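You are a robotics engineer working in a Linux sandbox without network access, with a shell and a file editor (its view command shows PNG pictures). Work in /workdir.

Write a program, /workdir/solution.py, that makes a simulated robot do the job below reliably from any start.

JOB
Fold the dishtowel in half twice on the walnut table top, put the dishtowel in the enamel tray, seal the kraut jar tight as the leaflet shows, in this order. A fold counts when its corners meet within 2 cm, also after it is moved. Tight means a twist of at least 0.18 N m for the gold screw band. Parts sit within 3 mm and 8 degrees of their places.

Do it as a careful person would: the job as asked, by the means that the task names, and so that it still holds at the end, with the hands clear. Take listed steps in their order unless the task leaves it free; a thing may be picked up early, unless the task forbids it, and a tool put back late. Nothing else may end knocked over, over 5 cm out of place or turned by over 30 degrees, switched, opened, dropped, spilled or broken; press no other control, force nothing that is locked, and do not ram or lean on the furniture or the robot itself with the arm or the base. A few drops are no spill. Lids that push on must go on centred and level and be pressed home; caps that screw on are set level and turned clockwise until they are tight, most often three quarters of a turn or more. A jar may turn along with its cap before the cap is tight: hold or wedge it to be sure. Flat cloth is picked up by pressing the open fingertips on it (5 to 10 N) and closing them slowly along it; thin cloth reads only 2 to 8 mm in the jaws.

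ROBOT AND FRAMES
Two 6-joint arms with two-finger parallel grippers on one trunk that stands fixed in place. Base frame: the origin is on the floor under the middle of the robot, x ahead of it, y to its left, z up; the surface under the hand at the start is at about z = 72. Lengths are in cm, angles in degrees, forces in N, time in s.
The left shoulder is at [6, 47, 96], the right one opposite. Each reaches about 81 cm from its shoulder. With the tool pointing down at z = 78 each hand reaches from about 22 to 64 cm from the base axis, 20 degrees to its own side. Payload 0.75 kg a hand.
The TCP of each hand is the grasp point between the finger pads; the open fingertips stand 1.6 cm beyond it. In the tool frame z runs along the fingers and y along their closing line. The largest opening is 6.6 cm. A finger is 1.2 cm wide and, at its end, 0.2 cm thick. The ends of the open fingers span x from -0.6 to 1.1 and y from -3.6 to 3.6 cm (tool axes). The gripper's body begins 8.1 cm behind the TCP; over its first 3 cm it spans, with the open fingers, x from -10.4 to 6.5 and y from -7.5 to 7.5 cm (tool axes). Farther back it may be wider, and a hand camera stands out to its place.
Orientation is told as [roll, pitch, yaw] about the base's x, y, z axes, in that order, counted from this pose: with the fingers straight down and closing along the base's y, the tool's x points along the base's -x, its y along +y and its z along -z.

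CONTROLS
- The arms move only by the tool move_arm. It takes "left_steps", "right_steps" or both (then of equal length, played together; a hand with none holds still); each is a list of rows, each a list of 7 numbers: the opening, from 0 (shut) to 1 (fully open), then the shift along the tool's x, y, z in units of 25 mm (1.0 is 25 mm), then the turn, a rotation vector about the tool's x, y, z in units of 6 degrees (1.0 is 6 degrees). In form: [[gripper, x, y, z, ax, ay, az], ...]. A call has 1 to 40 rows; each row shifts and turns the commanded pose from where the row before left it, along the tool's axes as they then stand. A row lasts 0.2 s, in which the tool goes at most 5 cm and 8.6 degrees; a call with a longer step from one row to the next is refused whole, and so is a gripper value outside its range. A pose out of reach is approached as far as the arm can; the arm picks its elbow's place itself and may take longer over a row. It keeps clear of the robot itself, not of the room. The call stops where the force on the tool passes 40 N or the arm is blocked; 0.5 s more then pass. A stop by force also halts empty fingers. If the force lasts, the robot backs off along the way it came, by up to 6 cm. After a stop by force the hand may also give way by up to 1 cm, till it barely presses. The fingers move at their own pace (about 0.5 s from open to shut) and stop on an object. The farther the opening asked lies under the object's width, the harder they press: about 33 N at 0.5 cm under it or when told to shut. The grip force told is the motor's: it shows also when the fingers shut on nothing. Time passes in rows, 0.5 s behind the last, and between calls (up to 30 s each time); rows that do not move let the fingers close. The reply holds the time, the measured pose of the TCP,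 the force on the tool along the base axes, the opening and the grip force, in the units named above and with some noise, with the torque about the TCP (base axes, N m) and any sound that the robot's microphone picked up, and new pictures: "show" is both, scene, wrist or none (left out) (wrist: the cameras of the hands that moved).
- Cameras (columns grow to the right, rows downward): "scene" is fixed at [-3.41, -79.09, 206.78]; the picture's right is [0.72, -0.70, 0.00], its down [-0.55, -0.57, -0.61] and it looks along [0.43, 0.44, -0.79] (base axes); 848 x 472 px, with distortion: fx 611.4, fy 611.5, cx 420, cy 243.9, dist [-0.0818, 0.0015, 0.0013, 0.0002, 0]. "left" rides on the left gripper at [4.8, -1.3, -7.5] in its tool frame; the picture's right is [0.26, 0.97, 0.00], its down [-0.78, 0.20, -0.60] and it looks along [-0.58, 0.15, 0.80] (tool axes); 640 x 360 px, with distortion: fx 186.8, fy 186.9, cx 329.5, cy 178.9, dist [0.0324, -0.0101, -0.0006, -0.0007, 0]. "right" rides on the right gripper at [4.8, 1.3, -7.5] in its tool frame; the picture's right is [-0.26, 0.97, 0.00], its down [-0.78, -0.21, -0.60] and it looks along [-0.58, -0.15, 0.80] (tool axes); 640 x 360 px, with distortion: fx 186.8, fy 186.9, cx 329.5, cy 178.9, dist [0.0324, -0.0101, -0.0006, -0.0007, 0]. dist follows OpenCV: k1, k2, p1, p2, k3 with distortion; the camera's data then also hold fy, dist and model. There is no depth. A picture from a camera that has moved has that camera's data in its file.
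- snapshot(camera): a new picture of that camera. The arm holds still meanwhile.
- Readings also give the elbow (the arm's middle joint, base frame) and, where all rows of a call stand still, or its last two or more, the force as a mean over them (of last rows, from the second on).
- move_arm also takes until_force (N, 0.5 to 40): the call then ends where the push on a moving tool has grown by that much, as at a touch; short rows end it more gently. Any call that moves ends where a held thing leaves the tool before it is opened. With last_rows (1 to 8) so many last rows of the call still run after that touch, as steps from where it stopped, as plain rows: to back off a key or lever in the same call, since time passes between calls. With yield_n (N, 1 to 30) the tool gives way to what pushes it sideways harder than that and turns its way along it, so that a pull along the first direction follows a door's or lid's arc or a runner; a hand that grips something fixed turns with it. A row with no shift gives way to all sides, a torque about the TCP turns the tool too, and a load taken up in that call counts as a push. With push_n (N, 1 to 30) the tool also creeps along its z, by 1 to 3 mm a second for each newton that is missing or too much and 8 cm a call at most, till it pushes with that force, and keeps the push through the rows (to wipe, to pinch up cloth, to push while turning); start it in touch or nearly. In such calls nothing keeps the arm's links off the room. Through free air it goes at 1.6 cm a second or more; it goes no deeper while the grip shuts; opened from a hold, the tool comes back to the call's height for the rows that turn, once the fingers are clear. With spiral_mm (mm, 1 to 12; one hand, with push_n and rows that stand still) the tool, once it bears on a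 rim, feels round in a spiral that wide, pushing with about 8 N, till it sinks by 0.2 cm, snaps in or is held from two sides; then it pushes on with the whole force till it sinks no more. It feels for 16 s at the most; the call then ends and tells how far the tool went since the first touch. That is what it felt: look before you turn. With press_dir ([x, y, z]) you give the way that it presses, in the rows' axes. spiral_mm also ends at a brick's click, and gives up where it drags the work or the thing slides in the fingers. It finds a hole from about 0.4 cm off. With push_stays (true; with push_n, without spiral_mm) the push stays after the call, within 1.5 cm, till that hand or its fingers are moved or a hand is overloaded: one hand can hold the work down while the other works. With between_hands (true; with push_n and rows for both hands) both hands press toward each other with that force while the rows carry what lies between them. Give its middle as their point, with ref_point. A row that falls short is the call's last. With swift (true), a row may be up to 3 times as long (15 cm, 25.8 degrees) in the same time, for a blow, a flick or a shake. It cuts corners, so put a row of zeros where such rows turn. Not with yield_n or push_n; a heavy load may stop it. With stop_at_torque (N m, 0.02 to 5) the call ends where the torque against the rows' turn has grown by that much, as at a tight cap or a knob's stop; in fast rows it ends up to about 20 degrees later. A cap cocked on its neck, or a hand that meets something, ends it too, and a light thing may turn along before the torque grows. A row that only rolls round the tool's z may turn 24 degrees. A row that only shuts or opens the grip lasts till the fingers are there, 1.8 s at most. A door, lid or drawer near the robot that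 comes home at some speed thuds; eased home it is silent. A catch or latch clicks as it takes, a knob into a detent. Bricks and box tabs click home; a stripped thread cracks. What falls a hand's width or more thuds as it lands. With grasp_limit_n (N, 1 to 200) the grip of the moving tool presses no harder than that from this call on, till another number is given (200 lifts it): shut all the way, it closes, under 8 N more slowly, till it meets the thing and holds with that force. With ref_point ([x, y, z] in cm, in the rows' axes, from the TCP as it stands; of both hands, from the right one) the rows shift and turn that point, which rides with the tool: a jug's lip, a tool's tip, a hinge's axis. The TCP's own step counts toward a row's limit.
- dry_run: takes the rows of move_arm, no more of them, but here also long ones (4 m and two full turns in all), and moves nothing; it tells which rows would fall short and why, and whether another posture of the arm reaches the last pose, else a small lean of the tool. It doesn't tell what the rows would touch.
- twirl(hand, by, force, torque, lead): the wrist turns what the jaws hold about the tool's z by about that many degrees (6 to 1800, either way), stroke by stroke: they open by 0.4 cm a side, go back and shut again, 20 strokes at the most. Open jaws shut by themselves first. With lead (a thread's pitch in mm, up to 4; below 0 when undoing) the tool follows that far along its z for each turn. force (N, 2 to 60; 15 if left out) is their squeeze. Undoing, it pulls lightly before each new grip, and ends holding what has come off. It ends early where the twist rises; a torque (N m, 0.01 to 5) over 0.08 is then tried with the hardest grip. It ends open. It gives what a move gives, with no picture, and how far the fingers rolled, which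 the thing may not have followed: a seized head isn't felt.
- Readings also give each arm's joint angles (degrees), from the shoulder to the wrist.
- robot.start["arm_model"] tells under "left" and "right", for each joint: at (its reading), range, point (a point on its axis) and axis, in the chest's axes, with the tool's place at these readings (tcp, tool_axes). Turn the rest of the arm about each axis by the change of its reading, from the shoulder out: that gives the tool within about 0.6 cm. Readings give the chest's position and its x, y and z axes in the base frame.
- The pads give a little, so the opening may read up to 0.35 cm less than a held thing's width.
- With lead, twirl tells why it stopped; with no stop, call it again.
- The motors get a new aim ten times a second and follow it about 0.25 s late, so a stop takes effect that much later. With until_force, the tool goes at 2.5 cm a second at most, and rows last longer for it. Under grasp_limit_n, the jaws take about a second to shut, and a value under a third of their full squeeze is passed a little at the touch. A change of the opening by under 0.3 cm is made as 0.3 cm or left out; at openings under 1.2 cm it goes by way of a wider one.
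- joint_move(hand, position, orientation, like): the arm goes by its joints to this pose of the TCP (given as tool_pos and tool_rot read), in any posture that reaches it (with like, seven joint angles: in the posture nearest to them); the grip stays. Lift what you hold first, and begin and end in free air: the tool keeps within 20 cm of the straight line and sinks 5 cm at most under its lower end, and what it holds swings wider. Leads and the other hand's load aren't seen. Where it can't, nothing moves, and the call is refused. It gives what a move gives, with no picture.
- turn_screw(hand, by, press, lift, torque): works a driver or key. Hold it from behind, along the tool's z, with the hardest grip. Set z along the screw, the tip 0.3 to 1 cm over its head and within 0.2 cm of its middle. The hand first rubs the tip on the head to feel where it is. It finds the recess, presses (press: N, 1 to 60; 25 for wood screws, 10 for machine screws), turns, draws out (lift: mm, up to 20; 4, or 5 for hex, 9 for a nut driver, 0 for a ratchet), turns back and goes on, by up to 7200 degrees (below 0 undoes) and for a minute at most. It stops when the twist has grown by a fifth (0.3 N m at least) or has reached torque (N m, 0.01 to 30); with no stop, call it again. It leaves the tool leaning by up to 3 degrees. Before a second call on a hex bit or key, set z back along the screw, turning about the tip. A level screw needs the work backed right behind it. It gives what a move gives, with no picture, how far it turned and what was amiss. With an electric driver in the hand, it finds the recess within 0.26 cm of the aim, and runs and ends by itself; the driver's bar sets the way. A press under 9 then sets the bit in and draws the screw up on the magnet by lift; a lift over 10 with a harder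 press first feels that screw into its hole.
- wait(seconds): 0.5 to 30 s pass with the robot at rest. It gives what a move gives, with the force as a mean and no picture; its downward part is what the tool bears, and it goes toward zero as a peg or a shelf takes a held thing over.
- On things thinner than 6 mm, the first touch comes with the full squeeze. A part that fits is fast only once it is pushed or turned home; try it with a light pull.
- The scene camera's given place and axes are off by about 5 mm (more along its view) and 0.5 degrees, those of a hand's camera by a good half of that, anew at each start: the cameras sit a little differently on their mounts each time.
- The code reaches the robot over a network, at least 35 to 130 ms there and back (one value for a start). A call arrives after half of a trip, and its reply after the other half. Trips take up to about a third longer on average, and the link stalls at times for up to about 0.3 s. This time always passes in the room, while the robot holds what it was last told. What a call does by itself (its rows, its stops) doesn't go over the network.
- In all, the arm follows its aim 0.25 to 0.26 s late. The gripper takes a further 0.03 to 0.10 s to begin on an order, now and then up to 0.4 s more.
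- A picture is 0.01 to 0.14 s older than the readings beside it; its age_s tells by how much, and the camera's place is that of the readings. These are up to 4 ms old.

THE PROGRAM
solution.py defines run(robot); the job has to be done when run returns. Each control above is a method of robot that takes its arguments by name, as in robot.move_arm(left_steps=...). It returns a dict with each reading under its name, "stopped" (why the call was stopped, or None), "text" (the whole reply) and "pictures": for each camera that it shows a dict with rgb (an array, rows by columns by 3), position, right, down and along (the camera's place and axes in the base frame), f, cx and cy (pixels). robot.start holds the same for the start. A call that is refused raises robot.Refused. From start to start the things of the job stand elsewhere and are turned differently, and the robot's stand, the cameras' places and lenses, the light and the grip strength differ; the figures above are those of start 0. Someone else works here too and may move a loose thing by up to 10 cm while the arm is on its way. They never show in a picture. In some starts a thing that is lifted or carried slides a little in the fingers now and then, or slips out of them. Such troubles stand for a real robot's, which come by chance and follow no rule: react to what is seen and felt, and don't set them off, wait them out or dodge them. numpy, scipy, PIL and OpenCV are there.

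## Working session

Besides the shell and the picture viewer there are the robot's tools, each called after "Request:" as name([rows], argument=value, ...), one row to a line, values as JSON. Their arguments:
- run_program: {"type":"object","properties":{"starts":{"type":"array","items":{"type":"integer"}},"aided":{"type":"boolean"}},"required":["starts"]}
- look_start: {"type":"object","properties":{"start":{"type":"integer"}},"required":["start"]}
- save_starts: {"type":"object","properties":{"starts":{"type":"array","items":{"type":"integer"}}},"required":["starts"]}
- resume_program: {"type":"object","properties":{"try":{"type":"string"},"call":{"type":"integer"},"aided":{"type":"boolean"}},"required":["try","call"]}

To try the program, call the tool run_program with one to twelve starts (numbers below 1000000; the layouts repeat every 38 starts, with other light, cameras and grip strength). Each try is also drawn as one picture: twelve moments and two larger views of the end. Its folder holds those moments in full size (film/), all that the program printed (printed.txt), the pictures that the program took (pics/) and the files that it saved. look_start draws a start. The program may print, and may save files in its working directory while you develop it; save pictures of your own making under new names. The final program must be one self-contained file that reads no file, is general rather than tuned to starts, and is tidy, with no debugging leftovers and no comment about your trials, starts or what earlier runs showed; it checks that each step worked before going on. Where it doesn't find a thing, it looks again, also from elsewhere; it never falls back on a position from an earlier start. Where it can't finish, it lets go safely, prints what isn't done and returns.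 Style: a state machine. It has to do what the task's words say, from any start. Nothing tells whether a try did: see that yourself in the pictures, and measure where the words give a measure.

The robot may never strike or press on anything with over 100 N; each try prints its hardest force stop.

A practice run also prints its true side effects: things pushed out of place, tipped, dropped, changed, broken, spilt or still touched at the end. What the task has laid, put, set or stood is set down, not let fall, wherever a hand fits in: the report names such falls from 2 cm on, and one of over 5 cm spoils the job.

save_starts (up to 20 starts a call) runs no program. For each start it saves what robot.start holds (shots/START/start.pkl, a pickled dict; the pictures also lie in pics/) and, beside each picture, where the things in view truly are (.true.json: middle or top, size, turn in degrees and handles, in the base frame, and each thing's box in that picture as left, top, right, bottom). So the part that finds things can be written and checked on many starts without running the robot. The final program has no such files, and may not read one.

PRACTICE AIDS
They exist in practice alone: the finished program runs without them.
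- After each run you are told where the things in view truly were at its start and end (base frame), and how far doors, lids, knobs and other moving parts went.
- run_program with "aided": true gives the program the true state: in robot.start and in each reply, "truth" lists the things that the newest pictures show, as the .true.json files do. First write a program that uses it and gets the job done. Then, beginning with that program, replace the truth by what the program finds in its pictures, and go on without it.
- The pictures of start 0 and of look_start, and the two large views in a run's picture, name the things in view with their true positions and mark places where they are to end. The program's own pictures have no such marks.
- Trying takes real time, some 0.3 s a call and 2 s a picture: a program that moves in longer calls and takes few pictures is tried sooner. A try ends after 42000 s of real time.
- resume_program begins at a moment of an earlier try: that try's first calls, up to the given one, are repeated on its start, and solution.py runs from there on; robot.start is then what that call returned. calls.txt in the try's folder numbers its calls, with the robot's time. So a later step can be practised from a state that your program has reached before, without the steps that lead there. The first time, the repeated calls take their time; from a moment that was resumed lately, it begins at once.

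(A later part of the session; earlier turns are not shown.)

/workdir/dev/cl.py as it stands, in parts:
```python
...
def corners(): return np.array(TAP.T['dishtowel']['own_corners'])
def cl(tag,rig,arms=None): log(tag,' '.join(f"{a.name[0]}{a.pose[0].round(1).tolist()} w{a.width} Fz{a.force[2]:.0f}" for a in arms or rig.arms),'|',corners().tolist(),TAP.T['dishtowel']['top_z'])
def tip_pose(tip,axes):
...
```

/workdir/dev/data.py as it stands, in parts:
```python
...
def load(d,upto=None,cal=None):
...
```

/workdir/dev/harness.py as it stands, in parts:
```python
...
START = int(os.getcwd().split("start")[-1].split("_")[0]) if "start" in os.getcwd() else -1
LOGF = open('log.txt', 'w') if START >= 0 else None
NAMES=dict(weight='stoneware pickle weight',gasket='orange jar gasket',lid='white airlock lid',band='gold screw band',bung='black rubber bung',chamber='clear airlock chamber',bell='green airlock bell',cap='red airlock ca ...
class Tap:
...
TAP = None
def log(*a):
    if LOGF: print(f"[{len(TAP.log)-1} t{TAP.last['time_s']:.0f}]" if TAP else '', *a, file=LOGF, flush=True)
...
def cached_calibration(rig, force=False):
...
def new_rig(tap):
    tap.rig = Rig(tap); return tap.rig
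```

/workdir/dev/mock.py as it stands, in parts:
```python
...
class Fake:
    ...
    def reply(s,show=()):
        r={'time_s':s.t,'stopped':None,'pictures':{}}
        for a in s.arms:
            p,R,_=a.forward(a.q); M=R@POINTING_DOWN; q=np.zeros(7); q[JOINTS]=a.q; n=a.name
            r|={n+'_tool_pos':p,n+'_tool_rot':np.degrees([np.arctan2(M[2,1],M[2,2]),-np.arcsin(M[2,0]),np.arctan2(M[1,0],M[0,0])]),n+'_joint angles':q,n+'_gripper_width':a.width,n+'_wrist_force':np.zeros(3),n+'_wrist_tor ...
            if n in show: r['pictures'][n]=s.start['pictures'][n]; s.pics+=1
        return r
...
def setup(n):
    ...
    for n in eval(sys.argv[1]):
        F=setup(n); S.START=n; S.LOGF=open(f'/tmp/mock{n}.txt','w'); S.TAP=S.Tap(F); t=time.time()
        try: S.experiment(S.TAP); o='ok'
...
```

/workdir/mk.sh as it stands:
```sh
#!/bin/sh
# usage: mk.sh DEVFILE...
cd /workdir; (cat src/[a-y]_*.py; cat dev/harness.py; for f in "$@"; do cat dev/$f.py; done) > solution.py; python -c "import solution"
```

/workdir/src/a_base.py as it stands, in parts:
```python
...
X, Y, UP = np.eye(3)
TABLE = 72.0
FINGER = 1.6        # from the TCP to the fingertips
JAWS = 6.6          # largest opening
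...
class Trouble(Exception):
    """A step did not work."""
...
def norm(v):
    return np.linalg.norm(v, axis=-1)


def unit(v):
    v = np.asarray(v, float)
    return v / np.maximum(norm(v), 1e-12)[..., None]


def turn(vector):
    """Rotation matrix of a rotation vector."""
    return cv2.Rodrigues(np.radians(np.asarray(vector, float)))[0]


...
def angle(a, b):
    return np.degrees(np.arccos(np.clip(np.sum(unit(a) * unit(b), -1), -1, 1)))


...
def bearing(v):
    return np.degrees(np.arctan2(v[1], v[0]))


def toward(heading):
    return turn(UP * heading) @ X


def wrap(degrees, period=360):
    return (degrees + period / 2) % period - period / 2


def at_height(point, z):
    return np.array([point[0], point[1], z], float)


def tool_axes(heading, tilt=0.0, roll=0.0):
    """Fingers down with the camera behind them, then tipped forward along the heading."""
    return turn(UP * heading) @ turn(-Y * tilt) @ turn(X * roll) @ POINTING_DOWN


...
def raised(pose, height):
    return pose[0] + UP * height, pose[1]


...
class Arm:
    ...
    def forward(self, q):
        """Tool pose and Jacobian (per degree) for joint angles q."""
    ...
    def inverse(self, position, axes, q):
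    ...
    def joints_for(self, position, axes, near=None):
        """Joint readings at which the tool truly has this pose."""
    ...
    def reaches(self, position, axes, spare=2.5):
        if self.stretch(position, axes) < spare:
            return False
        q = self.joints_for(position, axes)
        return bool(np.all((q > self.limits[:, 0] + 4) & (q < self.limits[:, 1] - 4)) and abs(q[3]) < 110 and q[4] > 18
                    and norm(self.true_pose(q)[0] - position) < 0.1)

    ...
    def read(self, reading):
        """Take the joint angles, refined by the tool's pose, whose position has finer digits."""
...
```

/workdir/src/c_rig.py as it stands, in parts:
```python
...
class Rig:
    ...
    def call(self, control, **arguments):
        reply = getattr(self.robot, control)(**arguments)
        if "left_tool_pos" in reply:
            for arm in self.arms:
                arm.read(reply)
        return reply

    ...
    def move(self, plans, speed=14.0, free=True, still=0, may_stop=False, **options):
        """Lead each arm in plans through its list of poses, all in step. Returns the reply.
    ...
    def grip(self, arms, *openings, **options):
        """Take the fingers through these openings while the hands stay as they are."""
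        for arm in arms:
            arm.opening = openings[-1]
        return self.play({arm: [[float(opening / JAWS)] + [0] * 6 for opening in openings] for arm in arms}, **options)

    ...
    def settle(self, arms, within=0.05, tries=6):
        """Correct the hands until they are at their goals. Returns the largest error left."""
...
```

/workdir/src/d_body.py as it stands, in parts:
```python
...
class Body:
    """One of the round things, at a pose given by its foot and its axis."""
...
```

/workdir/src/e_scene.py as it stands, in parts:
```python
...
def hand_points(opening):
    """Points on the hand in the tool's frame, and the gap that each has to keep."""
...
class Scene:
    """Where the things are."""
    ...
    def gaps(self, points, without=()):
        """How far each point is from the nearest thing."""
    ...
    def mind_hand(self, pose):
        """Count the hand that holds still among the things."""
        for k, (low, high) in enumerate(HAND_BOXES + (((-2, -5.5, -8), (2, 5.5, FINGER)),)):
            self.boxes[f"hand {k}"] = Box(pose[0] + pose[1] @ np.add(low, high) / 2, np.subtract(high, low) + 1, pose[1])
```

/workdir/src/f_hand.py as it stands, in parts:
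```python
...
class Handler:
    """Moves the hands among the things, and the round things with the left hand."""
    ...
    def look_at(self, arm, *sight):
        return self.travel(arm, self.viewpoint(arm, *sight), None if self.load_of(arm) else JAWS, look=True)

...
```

View /workdir/v/a.png

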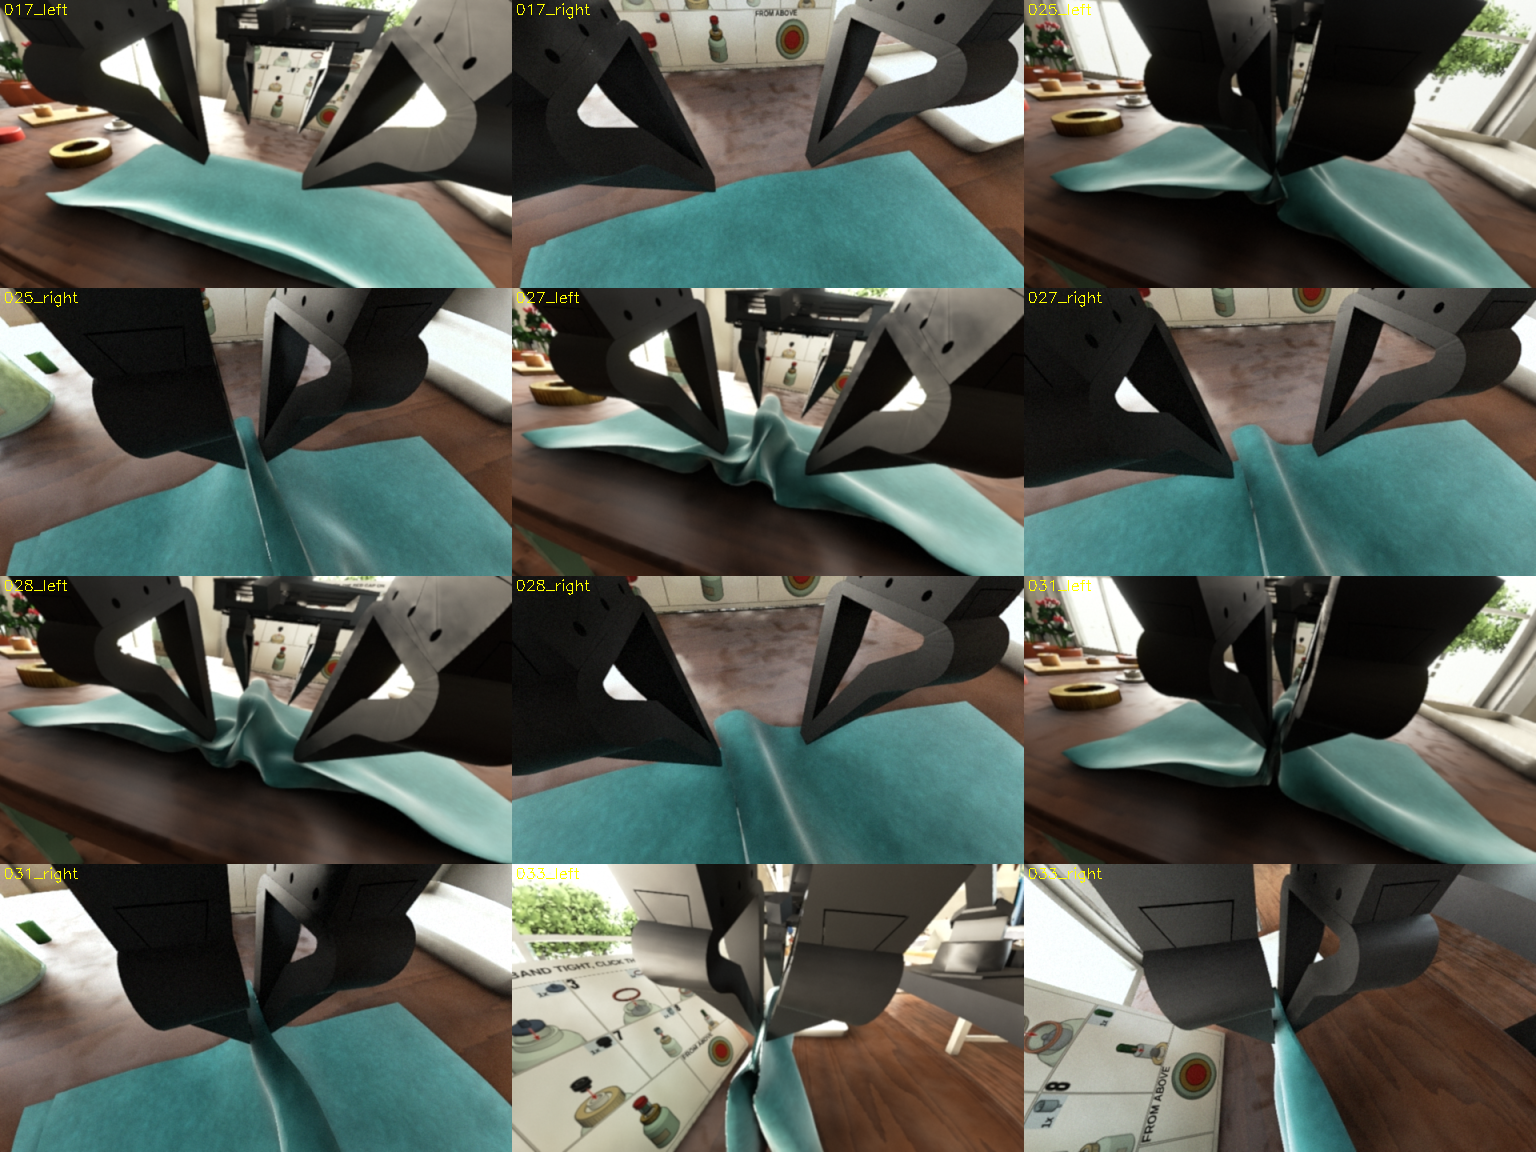

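```bash
cd /tmp; python -c "
import mujoco,sys; print(mujoco.__version__, sys.version)"; nproc; free -g | head -2; cd /workdir; sed -n '/^def plough/,/^def /p' runs/018_start3/solution.py; for s in 3 4 14 5 10; do grep -E "test|after|plough|STOP|lift" runs/018_start$s/log.txt | tail -n +2 | cut -c1-210; done
```

```text
3.10.0 3.13.15 (main, Aug  5 2026, 12:25:43) [GCC 15.3.0]
2
               total        used        free      shared  buff/cache   available
Mem:               3           0           3           0           0           3
def plough(rig,jobs,inset,t=.3,F=9,gap=1.,n=7,tmax=22,lift=5.,show='wrist',share=0.):
    """jobs: arm -> (edge point, inward direction, axes)"""
    w0=min(6.5,inset+gap)
    def way(a,w,up=0.,push=0.):
        p,d,A=jobs[a]; th=np.degrees(np.arcsin(min(t/max(w,1e-3),np.sin(np.radians(tmax)))))
        mid=at_height(p,TABLE+up)+d*(inset-share*(w0-w)-w/2*np.cos(np.radians(th)))+UP*w/2*np.sin(np.radians(th))
        return (*tip_pose(mid,turn(np.cross(d,UP)*th)@A),w,-UP*push)
    rig.move({a:[way(a,w0,max(5,min(a.goal[0][2]-TABLE-2,12))),way(a,w0,1.8)] for a in jobs},still=1)
    rig.settle(list(jobs),.15,2)
    rig.move({a:[way(a,w0),way(a,w0,0,F)] for a in jobs},speed=4,free=False,still=1,show=show)
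    ws=list(np.linspace(w0,0,n+1)[1:])
    for k in range(3):
        rig.move({a:[way(a,w,0,F) for w in ws] for a in jobs},speed=4,free=False,still=3)
        if not rig.stopped: break
        ws=[w for w in ws if w<min(a.width for a in jobs)] or [0]
    rig.move({a:[way(a,0),way(a,0,lift)] for a in jobs},speed=6,free=False,show=show); cl('plough',rig,jobs)
    return way
def experiment(tap):
[13 t34] test x 3 0.3
[18 t44]    STOP stopped in row 8 (right hand): the held thing left the tool; the commanded pose is now the measured one
[20 t48]    STOP stopped in row 5 (left hand): the held thing left the tool; the commanded pose is now the measured one
[20 t48] plough l[39.2, 18.9, 77.1] w0.0 Fz-0 r[39.7, -17.9, 77.0] w0.18 Fz0 | [[39.7, 21.1, 72.1], [40.2, -18.6, 72.1], [39.1, -19.9, 75.6], [40.0, 19.7, 72.3]] 75.7
[23 t52] after l[39.4, 18.8, 81.8] w6.59 Fz-9 r[39.9, -17.9, 81.8] w6.58 Fz-6 | [[39.6, 21.1, 72.1], [40.2, -18.7, 72.1], [40.3, -20.1, 72.2], [40.0, 19.7, 72.3]] 73.9
[23 t52] test x 4.5 0.3
[29 t63] plough l[36.2, 18.7, 78.8] w0.42 Fz-8 r[36.5, -17.7, 78.7] w0.45 Fz-8 | [[36.1, 20.0, 78.7], [35.8, -17.6, 77.1], [36.1, -19.4, 77.4], [35.9, 19.2, 77.6]] 79.2
[32 t68] after l[36.2, 18.8, 81.4] w6.59 Fz-8 r[36.4, -18.0, 81.3] w6.59 Fz-7 | [[37.7, 21.2, 72.9], [39.6, -17.9, 72.1], [39.2, -19.4, 72.3], [38.6, 19.8, 72.1]] 73.9
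[13 t31] test x 2 0.3
[18 t42] plough l[40.2, 18.8, 78.7] w0.11 Fz-7 r[40.8, -17.8, 78.5] w0.17 Fz-7 | [[40.6, 21.0, 72.1], [41.5, -18.7, 72.1], [40.2, -20.0, 76.9], [39.6, 19.6, 77.1]] 77.3
[21 t46] after l[40.4, 18.8, 81.4] w6.59 Fz-7 r[41.0, -18.1, 81.2] w6.57 Fz-7 | [[40.5, 21.0, 72.1], [42.5, -18.5, 72.1], [42.1, -20.0, 72.2], [41.2, 19.5, 72.3]] 73.8
[21 t46] test x 3 0.3
[26 t56] plough l[38.9, 18.6, 78.7] w0.19 Fz-7 r[40.0, -17.7, 78.5] w0.21 Fz-6 | [[38.9, 21.1, 72.2], [39.4, -18.3, 76.8], [39.9, -19.3, 78.3], [38.6, 17.8, 77.6]] 79.1
[29 t61] after l[38.9, 18.8, 81.3] w6.59 Fz-8 r[40.2, -18.0, 81.3] w6.55 Fz-7 | [[41.1, 20.6, 72.2], [40.5, -18.7, 72.1], [41.7, -19.5, 72.3], [43.1, 18.4, 72.1]] 73.9
[7 t23] lift l[47.0, 14.1, 77.0] w0.22 Fz-1 r[46.9, -16.3, 76.5] w0.0 Fz0 | [[35.6, 20.1, 72.1], [33.9, -20.2, 72.1], [59.9, -21.5, 72.1], [58.8, 18.7, 72.1]] 77.5
[12 t28] test y 3 0.3
[17 t40]    STOP stopped in row 11 (left hand): the force on the tool passed its limit at 47 N (the readings are from after the stop); the commanded pose is now the me
[18 t41]    STOP stopped in row 4 (right hand): the force on the tool passed its limit at 46 N (the readings are from after the stop); the commanded pose is now the me
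[20 t44] plough l[38.1, 18.9, 78.8] w0.0 Fz-7 r[40.7, -18.2, 78.8] w0.0 Fz-8 | [[39.4, 21.0, 72.1], [40.8, -17.4, 72.1], [43.6, -19.2, 72.1], [40.4, 19.9, 72.3]] 74.3
[23 t48] after l[38.0, 18.8, 81.5] w6.6 Fz-7 r[40.7, -18.3, 81.6] w6.6 Fz-8 | [[39.4, 22.6, 72.1], [41.0, -17.0, 72.1], [44.3, -16.6, 72.1], [40.6, 21.2, 72.2]] 74.4
[23 t48] test y 4.5 0.3
[28 t56]    STOP stopped in row 3 (right hand): the force on the tool passed its limit at 48 N (the readings are from after the stop); the commanded pose is now the me
[30 t61] plough l[37.9, 18.9, 78.8] w0.22 Fz-8 r[41.3, -13.3, 78.7] w0.28 Fz-8 | [[40.6, 19.1, 78.4], [40.9, -15.5, 72.1], [43.2, -12.4, 77.0], [41.0, 19.1, 78.6]] 78.6
[33 t65] after l[37.9, 19.1, 81.5] w6.6 Fz-7 r[41.6, -13.3, 81.6] w6.58 Fz-7 | [[40.5, 22.3, 72.3], [40.7, -15.8, 72.1], [43.9, -14.7, 72.3], [41.2, 21.5, 72.5]] 74.4
[13 t29] test d 3 0.3
[15 t34]    STOP stopped in row 3 (left hand): the force on the tool passed its limit at 40 N (the readings are from after the stop); the commanded pose is now the mea
[17 t37]    STOP stopped in row 4 (left hand): the force on the tool passed its limit at 58 N (the readings are from after the stop); the commanded pose is now the mea
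[18 t39]    STOP stopped in row 5 (left hand): the force on the tool passed its limit at 49 N (the readings are from after the stop); the commanded pose is now the mea
[19 t40]    STOP stopped in row 6 (left hand): the force on the tool passed its limit at 40 N (the readings are from after the stop); the commanded pose is now the mea
[20 t42]    STOP stopped in row 6 (left hand): the force on the tool passed its limit at 47 N (the readings are from after the stop); the commanded pose is now the mea
[20 t42] plough l[41.4, 7.3, 79.4] w0.0 Fz1 r[40.1, -28.5, 74.0] w0.18 Fz4 | [[41.4, 9.6, 72.1], [41.5, -29.6, 72.1], [41.1, -27.5, 73.9], [42.2, 8.4, 72.2]] 73.9
[21 t44]    STOP stopped in row 6 (left hand): the force on the tool passed its limit at 40 N (the readings are from after the stop); the commanded pose is now the mea
[23 t47] after l[41.5, 7.5, 87.1] w6.59 Fz-6 r[40.2, -28.4, 81.5] w6.59 Fz-8 | [[41.4, 9.6, 72.1], [42.7, -30.5, 72.1], [42.9, -30.5, 72.4], [42.2, 8.4, 72.2]] 73.8
[23 t47] test d 5 0.3
[28 t56]    STOP stopped in row 8 (left hand): the force on the tool passed its limit at 54 N (the readings are from after the stop); the commanded pose is now the mea
[29 t57]    STOP stopped in row 5 (left hand): the force on the tool passed its limit at 55 N (the readings are from after the stop); the commanded pose is now the mea
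[30 t58]    STOP stopped in row 5 (left hand): the force on the tool passed its limit at 50 N (the readings are from after the stop); the commanded pose is now the mea
[31 t61] plough l[38.4, 6.6, 79.0] w0.0 Fz-6 r[39.4, -27.2, 78.7] w0.3 Fz-8 | [[41.6, 8.4, 72.1], [39.3, -26.8, 77.5], [40.6, -26.8, 80.7], [42.5, 6.8, 72.3]] 80.7
[34 t65] after l[38.3, 6.3, 81.8] w6.59 Fz-7 r[39.2, -27.4, 81.4] w6.59 Fz-8 | [[41.6, 8.4, 72.1], [41.8, -29.0, 72.2], [43.2, -31.3, 72.4], [42.5, 6.8, 72.3]] 73.9
```

```bash
cd /workdir; cat > dev/lay.py <<'E'
import json,glob,numpy as np
def truth(s):
    T={}
    for f in glob.glob(f'/workdir/shots/{s}/pics/*.true.json'):
        d=json.load(open(f))
        for t in (d if isinstance(d,list) else d['things']): T[t['name']]=T.get(t['name'],{})|t
    return T
if __name__=='__main__':
  for s in range(38):
    T=truth(s); t=T['walnut table top']; w=T.get('dishtowel'); g=lambda n:np.round(T[n]['centre'][:2]).astype(int).tolist()+[round(T[n]['yaw'])] if n in T else None
    if s==0: print(t); print(T.get('enamel tray'))
    C=np.array(w['own_corners']); d=(C[0]-C[1]+C[3]-C[2])
    P=[v['centre'][:2] for k,v in T.items() if any(x in k for x in('airlock ','gasket','band','bung','weight')) and 'board' not in k]; P=np.array(P); k=np.argmin(P[:,1]+.0*P[:,0])
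    print(s,'tab',np.round(t['top'][:2]).tolist(),t.get('yaw'),'tow',C.mean(0)[:2].round().tolist(),round(np.degrees(np.arctan2(-d[0],d[1]))),'leaf',g('kraut jar leaflet'),'tray',g('enamel tray'),'jar',g('kraut jar')[:2],'part',P[k].round().tolist())
E
python dev/lay.py
```

```text
{'name': 'walnut table top', 'top': [64.0, -3.0, 72.0], 'size': [119.0, 69.0], 'yaw': -90.0}
{'name': 'enamel tray', 'top': [62.4, -41.7, 72.4], 'size': [21.0, 26.0], 'yaw': -114.0}Traceback (most recent call last):
  File "/workdir/dev/lay.py", line 14, in <module>
    print(s,'tab',np.round(t['top'][:2]).tolist(),t.get('yaw'),'tow',C.mean(0)[:2].round().tolist(),round(np.degrees(np.arctan2(-d[0],d[1]))),'leaf',g('kraut jar leaflet'),'tray',g('enamel tray'),'jar',g('kraut jar')[:2],'part',P[k].round().tolist())
                                                                                                                                                                                   ~^^^^^^^^^^^^^^^
  File "/workdir/dev/lay.py", line 10, in <lambda>
    T=truth(s); t=T['walnut table top']; w=T.get('dishtowel'); g=lambda n:np.round(T[n]['centre'][:2]).astype(int).tolist()+[round(T[n]['yaw'])] if n in T else None
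                                                                                   ~~~~^^^^^^^^^^
KeyError: 'centre'
```

```bash
cd /workdir; sed -i "s/T\[n\]\['centre'\]\[:2\]/T[n].get('centre',T[n].get('top'))[:2]/; s/np.round(t\['top'\]\[:2\]).tolist(),t.get('yaw')/round(t['top'][0]-34.5),round(t['top'][1])/; s/if s==0:.*//" dev/lay.py; python dev/lay.py | tr -d ',' | sed 's/\.0//g'
```

```text
0 tab 30 -3 tow [51 -5] 0 leaf None tray [62 -42 -114] jar [68 20] part [51 23]
1 tab 30 -3 tow [51 -5] 0 leaf None tray [59 -41 -93] jar [65 22] part [35 14]
2 tab 24 -8 tow [44 -9] -3 leaf None tray [51 -46 -73] jar [62 20] part [45 16]
3 tab 24 2 tow [46 0] 0 leaf None tray [51 -34 -96] jar [51 30] part [62 26]
4 tab 24 2 tow [46 0] 0 leaf None tray [53 -38 -89] jar [57 26] part [35 26]
5 tab 24 2 tow [44 0] 3 leaf [76 0 -83] tray None jar [53 33] part [41 24]
6 tab 24 -3 tow [46 -6] 3 leaf None tray [44 -44 -79] jar [60 21] part [49 20]
7 tab 24 2 tow [43 1] -1 leaf None tray [50 -39 -117] jar [49 30] part [28 26]
8 tab 24 -8 tow [49 -11] 0 leaf None tray [54 -47 -83] jar [62 20] part [46 12]
9 tab 24 2 tow [46 0] 0 leaf None tray [54 -39 -70] jar [59 26] part [37 18]
10 tab 24 -8 tow [46 -10] 0 leaf None tray [50 -49 -66] jar [44 17] part [31 18]
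11 tab 20 -3 tow [41 -5] 0 leaf [74 -1 -94] tray [53 -42 -64] jar [50 23] part [33 16]
12 tab 20 7 tow [41 5] 0 leaf [67 16 -91] tray [45 -34 -120] jar [49 31] part [38 32]
13 tab 20 -3 tow [41 -5] 0 leaf None tray None jar [50 21] part [42 16]
14 tab 24 2 tow [47 -1] 0 leaf None tray [54 -38 -117] jar [50 29] part [38 24]
15 tab 30 -8 tow [51 -10] 0 leaf None tray None jar [58 15] part [47 14]
16 tab 24 2 tow [48 -1] 0 leaf None tray None jar [55 28] part [32 25]
17 tab 24 2 tow [47 0] -2 leaf [76 4 -94] tray None jar [57 26] part [46 24]
18 tab 30 7 tow [53 4] -2 leaf None tray [61 -35 -111] jar [60 36] part [72 32]
19 tab 24 2 tow [46 0] 0 leaf [75 16 -97] tray [45 -38 -113] jar [56 26] part [32 22]
20 tab 24 7 tow [46 5] 0 leaf None tray [46 -32 -106] jar [59 31] part [46 31]
21 tab 20 -3 tow [37 -4] -4 leaf [75 7 -87] tray [48 -38 -94] jar [57 20] part [48 18]
22 tab 30 -3 tow [51 -5] 0 leaf None tray [46 -42 -101] jar [65 26] part [44 13]
23 tab 24 2 tow [42 -0] 1 leaf [77 2 -84] tray [47 -37 -83] jar [59 28] part [26 24]
24 tab 30 2 tow [51 0] 0 leaf None tray None jar [57 29] part [42 26]
25 tab 24 2 tow [43 -1] 0 leaf None tray [54 -38 -100] jar [57 26] part [39 25]
26 tab 24 -8 tow [46 -10] 0 leaf None tray [53 -46 -88] jar [52 22] part [35 12]
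27 tab 24 -8 tow [46 -10] 0 leaf None tray [56 -48 -69] jar [61 22] part [56 12]
28 tab 30 -3 tow [51 -5] 0 leaf None tray [62 -43 -120] jar [65 25] part [52 19]
29 tab 20 7 tow [41 5] 0 leaf [75 8 -93] tray [51 -31 -100] jar [57 34] part [34 18]
30 tab 24 2 tow [46 0] 0 leaf None tray [42 -37 -108] jar [53 25] part [41 22]
31 tab 20 -3 tow [46 -5] 3 leaf None tray [50 -42 -109] jar [49 20] part [59 14]
32 tab 24 -8 tow [46 -10] 0 leaf None tray [54 -48 -115] jar [60 20] part [52 9]
33 tab 24 2 tow [50 -1] -2 leaf None tray [59 -36 -113] jar [55 26] part [65 22]
34 tab 30 -8 tow [51 -10] 0 leaf None tray None jar [60 23] part [41 16]
35 tab 24 -8 tow [42 -10] 1 leaf None tray [42 -46 -80] jar [54 16] part [32 13]
36 tab 24 2 tow [41 -1] -1 leaf [76 -2 -91] tray [55 -40 -87] jar [58 26] part [38 26]
37 tab 24 7 tow [46 5] 0 leaf None tray [54 -29 -83] jar [60 36] part [43 24]
```

```bash
cd /workdir
cat > dev/cl2.py <<'E'
def corners(): return np.array(TAP.T['dishtowel']['own_corners'])
def hull4(): return np.array(TAP.T['dishtowel']['corners'])
def cl(tag,rig): log(tag,' '.join(f"{a.name[0]}{a.pose[0].round(1).tolist()} w{a.width}" for a in rig.arms),'|',corners().tolist(),TAP.T['dishtowel']['top_z'])
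def spread():
    C=corners(); return np.round([norm(C[i]-C[j]) for i,j in((0,3),(1,2),(0,1),(3,2),(0,2),(1,3))],1)
def flat(v): return at_height(v,0)
def tip_pose(tip,axes): return tip+UP*max(0.6*axes[2,0],-1.1*axes[2,0])-FINGER*axes[:,2],axes
def body_clear(pose):
    pts=np.array([[6.5,1.5,-6],[6.5,-1.5,-6],[6.5,1.5,-9],[6.5,-1.5,-9]]+[[x,y,z] for x in(-2.6,2.6) for y in(-7.5,7.5) for z in(-8.1,-11)]+[[3,0,-20],[-3,0,-20]])@pose[1].T+pose[0]
    return np.all((pts[:,0]>18.5)|(pts[:,2]>85))
def can(a,pose): return body_clear(pose) and a.reaches(*pose)
def eased(a,tip,axes):
    for lean in range(0,46,3):
        pose=tip_pose(tip,turn(np.cross(unit(flat(tip-a.shoulder)),UP)*lean)@axes)
        if a.reaches(*pose,3.5): return pose
    log('NO REACH',a.name,tip); return pose
def tilt_for(a,pts,hd,least=0):
    for t in range(least,44,3):
        if all(a.reaches(*tip_pose(p,tool_axes(hd,t))) for p in pts): return tool_axes(hd,t)
    raise Trouble(f'no reach {a.name} {pts[0]} {hd}')
def up(p,z): return at_height(p,TABLE+z)
def home(rig,arms,show=None):
    rig.move({a:[raised(a.goal,max(0,84-a.goal[0][2])),(np.array([34,22*np.sign(a.shoulder[1]),93.]),tool_axes(-40*np.sign(a.shoulder[1]),10),JAWS)] for a in arms},speed=18,**({'show':show} if show else {}))
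def approach(rig,jobs,w,z=3.):
    side=lambda a:Y*np.sign(a.shoulder[1])*max(0,min(12,np.sign(a.shoulder[1])*(a.goal[0]-jobs[a][0])[1]-6))
    rig.move({a:[(*eased(a,up(p+side(a),min(max(a.goal[0][2]-74,z+3),12)),A),w),eased(a,up(p,z+3),A),tip_pose(up(p,z),A)] for a,(p,A) in jobs.items()},speed=16,still=1)
    rig.settle(list(jobs),.2,2)
def shut(rig,arms,w0,n=4):
    rig.grip(arms,*np.linspace(w0,0,n+1)[1:],0)
    if rig.stopped: rig.grip(arms,0,0)
def pinch(rig,jobs,w0=6.,F=10,base=.2,tries=2):
    way=lambda a,lift=0.,push=0.:(*tip_pose(up(jobs[a][0],base+lift),jobs[a][1]),None,-UP*push)
    approach(rig,jobs,w0); todo=list(jobs)
    for k in range(tries):
        rig.move({a:[way(a),way(a,0,F+5*k)] for a in todo},speed=5,free=False,still=1,may_stop=True); shut(rig,todo,w0)
        rig.move({a:[way(a),way(a,1.2)] for a in todo},speed=6,free=False,still=1,may_stop=True)
        todo=[a for a in jobs if a.width<.1]
        if not todo: return
        log('missed',[a.name for a in todo]); rig.grip(todo,w0)
    raise Trouble('missed')
def clamp(rig,jobs,w0=6.,z=.75):
    approach(rig,jobs,w0,4.5)
    rig.move({a:[tip_pose(up(p,z),A)] for a,(p,A) in jobs.items()},speed=5,still=1); rig.settle(list(jobs),.15,2)
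    rig.move({a:[a.goal] for a in jobs},show='both'); shut(rig,list(jobs),w0,3)
def plough(rig,a,p,d,A,inset=4.5,t=.3,F=9,gap=1.,n=7):
    w0=min(6.5,inset+gap)
    def way(w,z=0.,push=0.):
        th=np.degrees(np.arcsin(min(t/max(w,1e-3),np.sin(np.radians(22)))))
        mid=up(p,z)+d*(inset-w/2*np.cos(np.radians(th)))+UP*w/2*np.sin(np.radians(th))
        return (*tip_pose(mid,turn(np.cross(d,UP)*th)@A),w,-UP*push)
    approach(rig,{a:(p+d*(inset-w0/2),A)},w0); rig.move({a:[way(w0),way(w0,0,F)]},speed=4,free=False,still=1)
    ws=list(np.linspace(w0,0,n+1)[1:])
    for k in range(3):
        rig.move({a:[way(w,0,F) for w in ws]},speed=4,free=False,still=3,may_stop=True)
        if not rig.stopped: break
        ws=[w for w in ws if w<a.width] or [0]
    rig.move({a:[way(0),way(0,1)]},speed=6,free=False,may_stop=True)
def tip(a): return a.goal[0]+FINGER*a.goal[1][:,2]-UP*max(0.6*a.goal[1][2,0],-1.1*a.goal[1][2,0])
def release(rig,arms,w=3.,h=8,show='both'):
    rig.grip(arms,w/2,w)
    rig.move({a:[raised(a.goal,1.5),raised(a.goal,4),(*eased(a,tip(a)+UP*h,a.goal[1]),JAWS)] for a in arms},speed=10,**({'show':show} if show else {}))
def hang_and_lay(rig,fins,flap,end,yaw=0,roll=15,taut=.4,last=.8,lead=7):
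    """fins: arm -> height of the fin above the tips; flap: length from the fold line; end: where the line is laid"""
    L,R=rig.arms; P={a:flat(tip(a)) for a in fins}; A={a:a.goal[1] for a in fins}; mid=(P[L]+P[R])/2; fin=np.mean(list(fins.values())); h=flap+1-fin
    o={a:P[a]-mid+unit(P[a]-mid)*taut+UP*(fin-fins[a]) for a in fins}; dphi=wrap(90+yaw-bearing(P[L]-P[R])); d=-toward(yaw)
    at=lambda a,p,t,r=0:eased(a,p+turn(UP*dphi*t)@o[a],turn(np.cross(UP,d)*r)@turn(UP*dphi*t)@A[a])
    path=[up(end+d*x,z) for x,z in[(-h-lead,h+1.2),(-h-1,h-1.8),(-h+3,h-4.5),(-2,3),(0,last+max(0,max(fins.values())-fin))]]; top=up(mid,h+2)
    rig.move({a:[at(a,up(mid,z),0) for z in(4,h/2,h-1)] for a in fins},speed=9,free=False)
    n=2+int(abs(dphi)/15)
    rig.move({a:[at(a,top+(path[0]+UP*.8-top)*t*t,min(1,1.2*t),roll*t) for t in np.arange(1,n+1)/n] for a in fins},speed=10,still=3,show='both',free=False); cl('high',rig)
    rig.move({a:[at(a,p,1,roll*r) for p,r in zip(path,(1,1,.8,.4,.3))] for a in fins},speed=8,show='scene',free=False); cl('laid',rig)
def first_fold(rig,kind,E,ex):
    L,R=rig.arms; C=corners(); c=flat(C.mean(0)); v=unit(flat(C[0]-C[1]+C[3]-C[2])); u=np.cross(v,UP)
    if kind=='A':
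        jobs={a:(c+v*s*15.1,tilt_for(a,[up(c+v*s*15.1,0)],bearing(u)-90*s)) for a,s in((L,1),(R,-1))}; flap=14.9
    else:
        shift=np.array([min(0,max(E+13,41)-c[0]),np.clip(-4-c[1],-3,3),0])
        if shift[0]<-2:
            jobs={a:(p:=c+v*s*13-u*10.5,tilt_for(a,[up(p,0),up(p+shift,0)],-90*s,6)) for a,s in((L,1),(R,-1))}; approach(rig,jobs,1.5,2)
            rig.move({a:[tip_pose(up(p,.2),A),(*tip_pose(up(p,.2),A),None,-UP*4),(*tip_pose(up(p+shift,.2),A),None,-UP*4),tip_pose(up(p+shift,4),A)] for a,(p,A) in jobs.items()},speed=6,free=False,may_stop=True,show='scene'); cl('dragged',rig); home(rig,rig.arms)
            C=corners(); c=flat(C.mean(0)); v=unit(flat(C[0]-C[1]+C[3]-C[2]))
        u=unit(flat(C[2]+C[3]-C[0]-C[1])); far,near=(L,R) if c[1]>0 else (R,L)
        jobs={far:(c+u*9.5,tilt_for(far,[up(c+u*9.5,0)],bearing(u))),near:(c-u*9.5,tilt_for(near,[up(c-u*9.5,0)],bearing(u),15))}; flap=20.1
    log('jobs',[(a.name,p,angle(A[:,2],-UP).round()) for a,(p,A) in jobs.items()])
    pinch(rig,jobs); hang_and_lay(rig,{a:3 for a in jobs},flap,np.array([ex,np.clip(-3,c[1]-(2 if kind=='A' else 5),c[1]+(3 if kind=='A' else 5)),0]),lead=7 if kind=='A' else 5)
    release(rig,rig.arms); cl('end1',rig); log(spread())
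def strip():
    """open corners left/right (mean of the layers), crease ends left/right"""
    C=corners(); C=C[np.argsort(-C[:,1])]; H=hull4(); H=H[np.argsort(H[:,0])[:2]]; H=H[np.argsort(-H[:,1])]
    return flat(C[:2].mean(0)),flat(C[2:].mean(0)),flat(H[0]),flat(H[1])
def spans(kind):
    C=corners(); pr=((0,1),(3,2)) if kind=='A' else ((0,3),(1,2)); l,r,a,b=strip(); log('spans',[norm(C[i]-C[j]).round(1) for i,j in pr],norm(a-b).round(1),spread()[:4],hull4().tolist())
def second_fold(rig,kind,how,D,ex):
    L,R=rig.arms; W,half=(14.9,20.1) if kind=='A' else (20.1,14.9); l,r,_,_=strip(); v=unit(l-r); u=np.cross(v,UP); hd=bearing(u); edge=(l+r)/2; crease=edge-u*(W-.9); spans(kind)
    far,near=(L,R) if edge[1]>0 else (R,L); side=lambda a:np.sign(a.shoulder[1]); fins={}
    def pull(a,D,z):
        p=tip(a); rig.move({a:[eased(a,up(p-u*D*t,1.2+(z-1.2)*min(1,1.5*t)),a.goal[1]) for t in(.33,.66,1)]},speed=5,free=False,show='both'); cl('pulled',rig); spans(kind)
    def drop(a):
        rig.move({a:[(at_height(a.goal[0],TABLE+FINGER+2),a.goal[1])]},speed=5,free=False); release(rig,[a],4,7); cl('dropped',rig); spans(kind)
    home(rig,[near] if how=='c' else [far])
    if how=='a':
        p=crease+u*1.0; pinch(rig,{near:(p,tilt_for(near,[up(p,0)],hd,28 if kind=='A' else 21))},4.5,11,.4); pull(near,D,2.6); fins[near]=2.2
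    if how=='c':
        plough(rig,far,edge,-u,tilt_for(far,[up(edge,0)],hd-90*side(far),6)); pull(far,-2,4.5); drop(far); home(rig,[far])
    if how in 'bc':
        p=crease+u*1.2; pinch(rig,{near:(p,tilt_for(near,[up(p,0)],hd-90*side(near),6))},4.5,4,.3); pull(near,D if how=='b' else 1,5); drop(near)
    l,r,a,b=strip(); edge=(l+r)/2; mid=(a+b)/2; u=unit(edge-mid); hd=bearing(u); fins[far]=max(half-norm(l-r)/2,1.5); jobs={}
    if how=='a': p=flat(tip(near)); u=unit(edge-p); hd=bearing(u)
    else:
        p=(crease-u*(D if how=='b' else 1)); p=mid+u*((p-mid)@u+2); jobs[near]=p,tilt_for(near,[up(p,0)],hd,30 if kind=='A' else 21); fins[near]=max(half-norm(a-b)/2,1.5)
    q=p+u*(11.2 if kind=='A' else 15.5); jobs[far]=q,tilt_for(far,[up(q,0)],hd); log('clamp',p,q,fins.values())
    clamp(rig,jobs); cl('clamped',rig); spans(kind)
    hang_and_lay(rig,fins,half,np.array([ex,-2.,0]),taut=.3,last=1.2,lead=6)
    release(rig,rig.arms,3.5); cl('end2',rig); log(spread(),hull4().tolist())
def closeups(rig,h,a):
    c=corners().mean(0); out=bearing(c-hull4().mean(0))
    for dist,steep,hd in((15,10,out+180),(14,55,out+180),(14,55,out+120),(14,55,out+240)):
        try: h.look_at(a,c,dist,steep,hd)
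        except Trouble as e: log(e)
def transfer(rig,h,how):
    R=rig.right; H=hull4(); c=flat(corners().mean(0)); k=norm(flat(H)-c).argmax(); tray=h.scene.boxes['tray']; t=flat(tray.middle); ax=tray.axes[:,0]
    o=flat(H[k]); nb=flat(H[(k+1)%4]),flat(H[(k-1)%4]); short,long=sorted(nb,key=lambda p:norm(p-o))
    if how=='mid':
        m=(o+short)/2; d=unit(o-long); p=m-d*1.8; hd=bearing(d)+90; hd+=180*(abs(wrap(hd-60))>90); A=tilt_for(R,[up(p,0)],hd,3)
        pinch(rig,{R:(p,A)},6.4,6,.3); cl('taken',rig); hh=18.; dphi=wrap(bearing(-ax)-bearing(d)); B=turn(UP*dphi)@A; end=t-ax*8
        path=[up(end+ax*x,z) for x,z in[(hh+5,hh+3.5),(hh,hh),(hh-4,hh-3.5),(2,4),(0,2)]]
        rig.move({R:[eased(R,up(p-d*x,z),A) for x,z in((1,6),(6,14),(10,hh+4))]},speed=8,free=False,show='both',still=2); cl('up',rig); p=tip(R)
        rig.move({R:[eased(R,p+(path[0]-p)*s,turn(UP*dphi*s)@A) for s in(.25,.5,.75,1)]},speed=10,free=False,still=3,show='both'); cl('over',rig)
        rig.move({R:[eased(R,q,B) for q in path]},speed=8,free=False,show='both')
    else:
        d=unit(o-c); p=o-d*2.5; hd=bearing(d)+90; s=np.sign(np.cross(d,o-long)[2]); sense=min((1,-1),key=lambda g:abs(wrap(bearing(turn(UP*-s*37)@ax*g)+90)))
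        e=turn(UP*-s*37)@ax*sense; end=t+e*10; dphi=wrap(bearing(e)-bearing(d))%360 if abs(wrap(bearing(e)-bearing(d)))>100 else wrap(bearing(e)-bearing(d))
        hd=min((hd,hd+180),key=lambda x:abs(wrap(x+dphi/2-30))); A=tilt_for(R,[up(p,0)],hd); pinch(rig,{R:(p,A)},6.,6,.3); cl('taken',rig)
        pre=end-e*30; way=[(p+(pre-p)*s,min(s*1.3,1),4) for s in(.25,.5,.75,1)]+[(end-e*x,1,z) for x,z in((24,5.5),(12,6),(3,4),(0,2))]; log('drag',d,e,dphi,pre,end)
        rig.move({R:[eased(R,up(q,z),turn(UP*dphi*s)@A) for q,s,z in way[:4]]},speed=8,free=False,show='both'); cl('pre',rig)
        rig.move({R:[eased(R,up(q,z),turn(UP*dphi*s)@A) for q,s,z in way[4:]]},speed=8,free=False,show='both')
    release(rig,[R],4,12); cl('end3',rig); log(spread(),hull4().tolist())
E
cat > dev/x8.py <<'E'
PLAN={3:('A','a',5,'mid'),13:('A','a',7,'corner'),4:('A','b',4,'corner'),6:('A','b',6,'mid'),5:('A','c',0,'mid'),14:('A','c',0,'corner'),
      0:('B','a',5,'corner'),7:('B','a',7,'mid'),8:('B','b',6,'mid'),11:('B','b',8,'corner'),2:('B','c',0,'corner'),10:('B','c',0,'mid')}
def experiment(tap):
    rig=new_rig(tap); scene,_=cached_calibration(rig); h=Handler(rig,scene); L,R=rig.arms; rig.call('snapshot',camera='scene')
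    kind,how,D,tr=PLAN[START]; E=tap.T[NAMES['table']]['top'][0]-34.5; log(PLAN[START],E)
    first_fold(rig,kind,E,max(29.5,E+2)+D)
    second_fold(rig,kind,how,D,max(29.5,E+3))
    home(rig,rig.arms); closeups(rig,h,R if corners()[:,1].mean()<0 else L); home(rig,rig.arms)
    transfer(rig,h,tr); home(rig,[R],'both')
E
./mk.sh cl2 x8
```

```text
(no output)
```

```bash
cd /workdir/dev; cat > mockc.py <<'E'
import sys; sys.argv,arg=sys.argv[:1],sys.argv[1]
from mock import *
def install(F,kind):
    T=F.T['dishtowel']; F.bodies={'jar':Body('jar',[0,0,0])}; F.hold=None
    ma=Fake.move_arm
    def cl(tag,rig):
        t=S.TAP.T['dishtowel']; L,R=rig.arms; m=(S.tip(L)+S.tip(R))/2; W,H=(14,20) if kind=='A' else (19.2,15)
        P=lambda *xy:[[m[0]+x,m[1]+y,72.1] for x,y in xy]
        if tag=='dragged': C=np.array(t['own_corners']); t['own_corners']=(C+[m[0]+10.5-C[:,0].mean(),m[1]-C[:,1].mean(),0]).tolist()
        if tag=='end1': t['own_corners']=P((W-1.5,H),(W-1.5,-H),(W-1.5,-H),(W-1.5,H)); t['corners']=P((W-1.5,H),(W-1.5,-H),(-1.5,-H),(-1.5,H))
        if tag=='pulled':
            D=S.PLAN[S.START][2]
            for k in('own_corners','corners'): C=np.array(t[k]); C[:,0]-=D; C[:,1]-=np.sign(C[:,1]-C[:,1].mean())*2; t[k]=C.tolist()
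        if tag=='end2': w=7.4 if kind=='A' else 10; t['own_corners']=P(*[(H-3,w*S.sg)]*4); t['corners']=P((H-3,w),(H-3,-w),(-2,-w),(-2,w))
        if tag=='clamped': S.sg=np.sign(S.tip(L)[0]-S.tip(R)[0])
        S.log(tag,[a.pose[0].round() for a in rig.arms])
    S.cl=cl
def move_arm(s,show=None,**k):
    moved=[a for a in s.arms if a.name+'_steps' in k]; n=len(k[moved[0].name+'_steps'])
    for i in range(n):
        for a in moved:
            row=k[a.name+'_steps'][i]; p,R=a.command; a.command=p+R@np.array(row[1:4])*2.5,R@turn(np.array(row[4:])*6); q=a.inverse(*a.command,a.q); a.q=q; a.width=max(row[0]*JAWS,.3)
            if np.any(q<a.limits[:,0])or np.any(q>a.limits[:,1]) or norm(a.forward(q)[0]-a.command[0])>.1: s.bad.append((len(S.TAP.log),a.name,q.round(),a.command[0].round()))
        sc=Scene(); sc.boxes={}; sc.mind_hand(s.arms[0].command); P=hand_points(1.)[0]@s.arms[1].command[1].T+s.arms[1].command[0]; g=sc.gaps(P).min()+1.5
        if g<s.minroom[0]: s.minroom=(round(g,1),len(S.TAP.log))
    for a in moved: b=getattr(S.TAP.rig,a.name); a.q=b.joints_for(*b.goal,a.q)
    s.t+=.2*n+.6; r=s.reply([a.name for a in moved] if show else ()); return r
Fake.move_arm=move_arm
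for n in eval(arg):
    F=setup(n); S.START=n; S.LOGF=open(f'/tmp/mock{n}.txt','w'); S.TAP=S.Tap(F); install(F,S.PLAN[n][0])
    try: S.experiment(S.TAP); o='ok'
    except Exception as e: S.log(traceback.format_exc()); o=repr(e)
    S.LOGF.close(); L=open(f'/tmp/mock{n}.txt').read()
    print(n,S.PLAN[n],o,'t%.0f'%F.t,'gap',F.minroom,'bad',len(F.bad),F.bad[:1],'noreach',L.count('NO REACH'),flush=True)
E
OMP_NUM_THREADS=1 python mockc.py "[3,13,4,6,5,14,0,7,8,11,2,10]"
```

```text
3 ('A', 'a', 5, 'mid') ValueError('setting an array element with a sequence. The requested array has an inhomogeneous shape after 1 dimensions. The detected shape was (3,) + inhomogeneous part.') t84 gap (np.float64(0.6), 17) bad 29 [(23, 'left', array([  47.,   32.,  117.,  139.,   27., -181.]), array([36.,  5., 81.]))] noreach 3
13 ('A', 'a', 7, 'corner') ValueError('setting an array element with a sequence. The requested array has an inhomogeneous shape after 1 dimensions. The detected shape was (3,) + inhomogeneous part.') t85 gap (np.float64(0.6), 17) bad 29 [(23, 'left', array([  47.,   32.,  117.,  139.,   27., -181.]), array([36.,  5., 81.]))] noreach 3
4 ('A', 'b', 4, 'corner') ValueError('setting an array element with a sequence. The requested array has an inhomogeneous shape after 1 dimensions. The detected shape was (3,) + inhomogeneous part.') t86 gap (np.float64(1.1), 20) bad 29 [(26, 'left', array([  46.,   33.,  118.,  139.,   30., -182.]), array([37.,  5., 81.]))] noreach 3
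6 ('A', 'b', 6, 'mid') ValueError('setting an array element with a sequence. The requested array has an inhomogeneous shape after 1 dimensions. The detected shape was (3,) + inhomogeneous part.') t87 gap (np.float64(0.8), 20) bad 29 [(26, 'left', array([  46.,   33.,  118.,  139.,   30., -182.]), array([37.,  5., 81.]))] noreach 3
5 ('A', 'c', 0, 'mid') ValueError('setting an array element with a sequence. The requested array has an inhomogeneous shape after 1 dimensions. The detected shape was (3,) + inhomogeneous part.') t105 gap (np.float64(1.2), 29) bad 30 [(14, 'right', array([ 47.,  70.,  40.,  19.,  83., -46.]), array([38., -3., 72.]))] noreach 3
14 ('A', 'c', 0, 'corner') ValueError('setting an array element with a sequence. The requested array has an inhomogeneous shape after 1 dimensions. The detected shape was (3,) + inhomogeneous part.') t104 gap (np.float64(1.2), 29) bad 29 [(35, 'left', array([  47.,   32.,  116.,  133.,   25., -175.]), array([37.,  5., 81.]))] noreach 3
0 ('B', 'a', 5, 'corner') ValueError('setting an array element with a sequence. The requested array has an inhomogeneous shape after 1 dimensions. The detected shape was (3,) + inhomogeneous part.') t95 gap (np.float64(0.9), 20) bad 0 [] noreach 0
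7 ('B', 'a', 7, 'mid') ValueError('setting an array element with a sequence. The requested array has an inhomogeneous shape after 1 dimensions. The detected shape was (3,) + inhomogeneous part.') t96 gap (np.float64(1.4), 10) bad 0 [] noreach 0
8 ('B', 'b', 6, 'mid') ValueError('setting an array element with a sequence. The requested array has an inhomogeneous shape after 1 dimensions. The detected shape was (3,) + inhomogeneous part.') t99 gap (np.float64(1.7), 23) bad 0 [] noreach 0
11 ('B', 'b', 8, 'corner') ValueError('setting an array element with a sequence. The requested array has an inhomogeneous shape after 1 dimensions. The detected shape was (3,) + inhomogeneous part.') t89 gap (np.float64(1.7), 20) bad 0 [] noreach 0
2 ('B', 'c', 0, 'corner') ValueError('setting an array element with a sequence. The requested array has an inhomogeneous shape after 1 dimensions. The detected shape was (3,) + inhomogeneous part.') t119 gap (np.float64(2.1), 32) bad 12 [(17, 'right', array([ 44.,  70.,  39.,  16.,  77., -50.]), array([43., -4., 71.]))] noreach 0
10 ('B', 'c', 0, 'mid') ValueError('setting an array element with a sequence. The requested array has an inhomogeneous shape after 1 dimensions. The detected shape was (3,) + inhomogeneous part.') t119 gap (np.float64(2.1), 32) bad 12 [(17, 'right', array([ 44.,  70.,  39.,  16.,  77., -50.]), array([43., -4., 71.]))] noreach 0
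```

```bash
cd /workdir/dev; tail -22 /tmp/mock3.txt | cut -c1-200
```

```text
[23 t57] laid [array([29.,  5., 75.]), array([29., -8., 75.])]
[24 t58] NO REACH left [29.5  3.9 81.2]
[25 t61] end2 [array([29.,  5., 81.]), array([29., -8., 83.])]
[25 t61] [0. 0. 0. 0. 0. 0.] [[46.5, 5.4, 72.1], [46.5, -9.4, 72.1], [27.5, -9.4, 72.1], [27.5, 5.4, 72.1]]
[31 t84] Traceback (most recent call last):
  File "/workdir/dev/mockc.py", line 31, in <module>
    try: S.experiment(S.TAP); o='ok'
         ~~~~~~~~~~~~^^^^^^^
  File "/workdir/solution.py", line 1761, in experiment
    transfer(rig,h,tr); home(rig,[R],'both')
    ~~~~~~~~^^^^^^^^^^
  File "/workdir/solution.py", line 1736, in transfer
    R=rig.right; H=hull4(); c=flat(corners().mean(0)); k=norm(flat(H)-c).argmax(); tray=h.scene.boxes['tray']; t=flat(tray.middle); ax=tray.axes[:,0]
                                                              ~~~~^^^
  File "/workdir/solution.py", line 1621, in flat
    def flat(v): return at_height(v,0)
                        ~~~~~~~~~^^^^^
  File "/workdir/solution.py", line 74, in at_height
    return np.array([point[0], point[1], z], float)
           ~~~~~~~~^^^^^^^^^^^^^^^^^^^^^^^^^^^^^^^^
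ValueError: setting an array element with a sequence. The requested array has an inhomogeneous shape after 1 dimensions. The detected shape was (3,) + inhomogeneous part.
```

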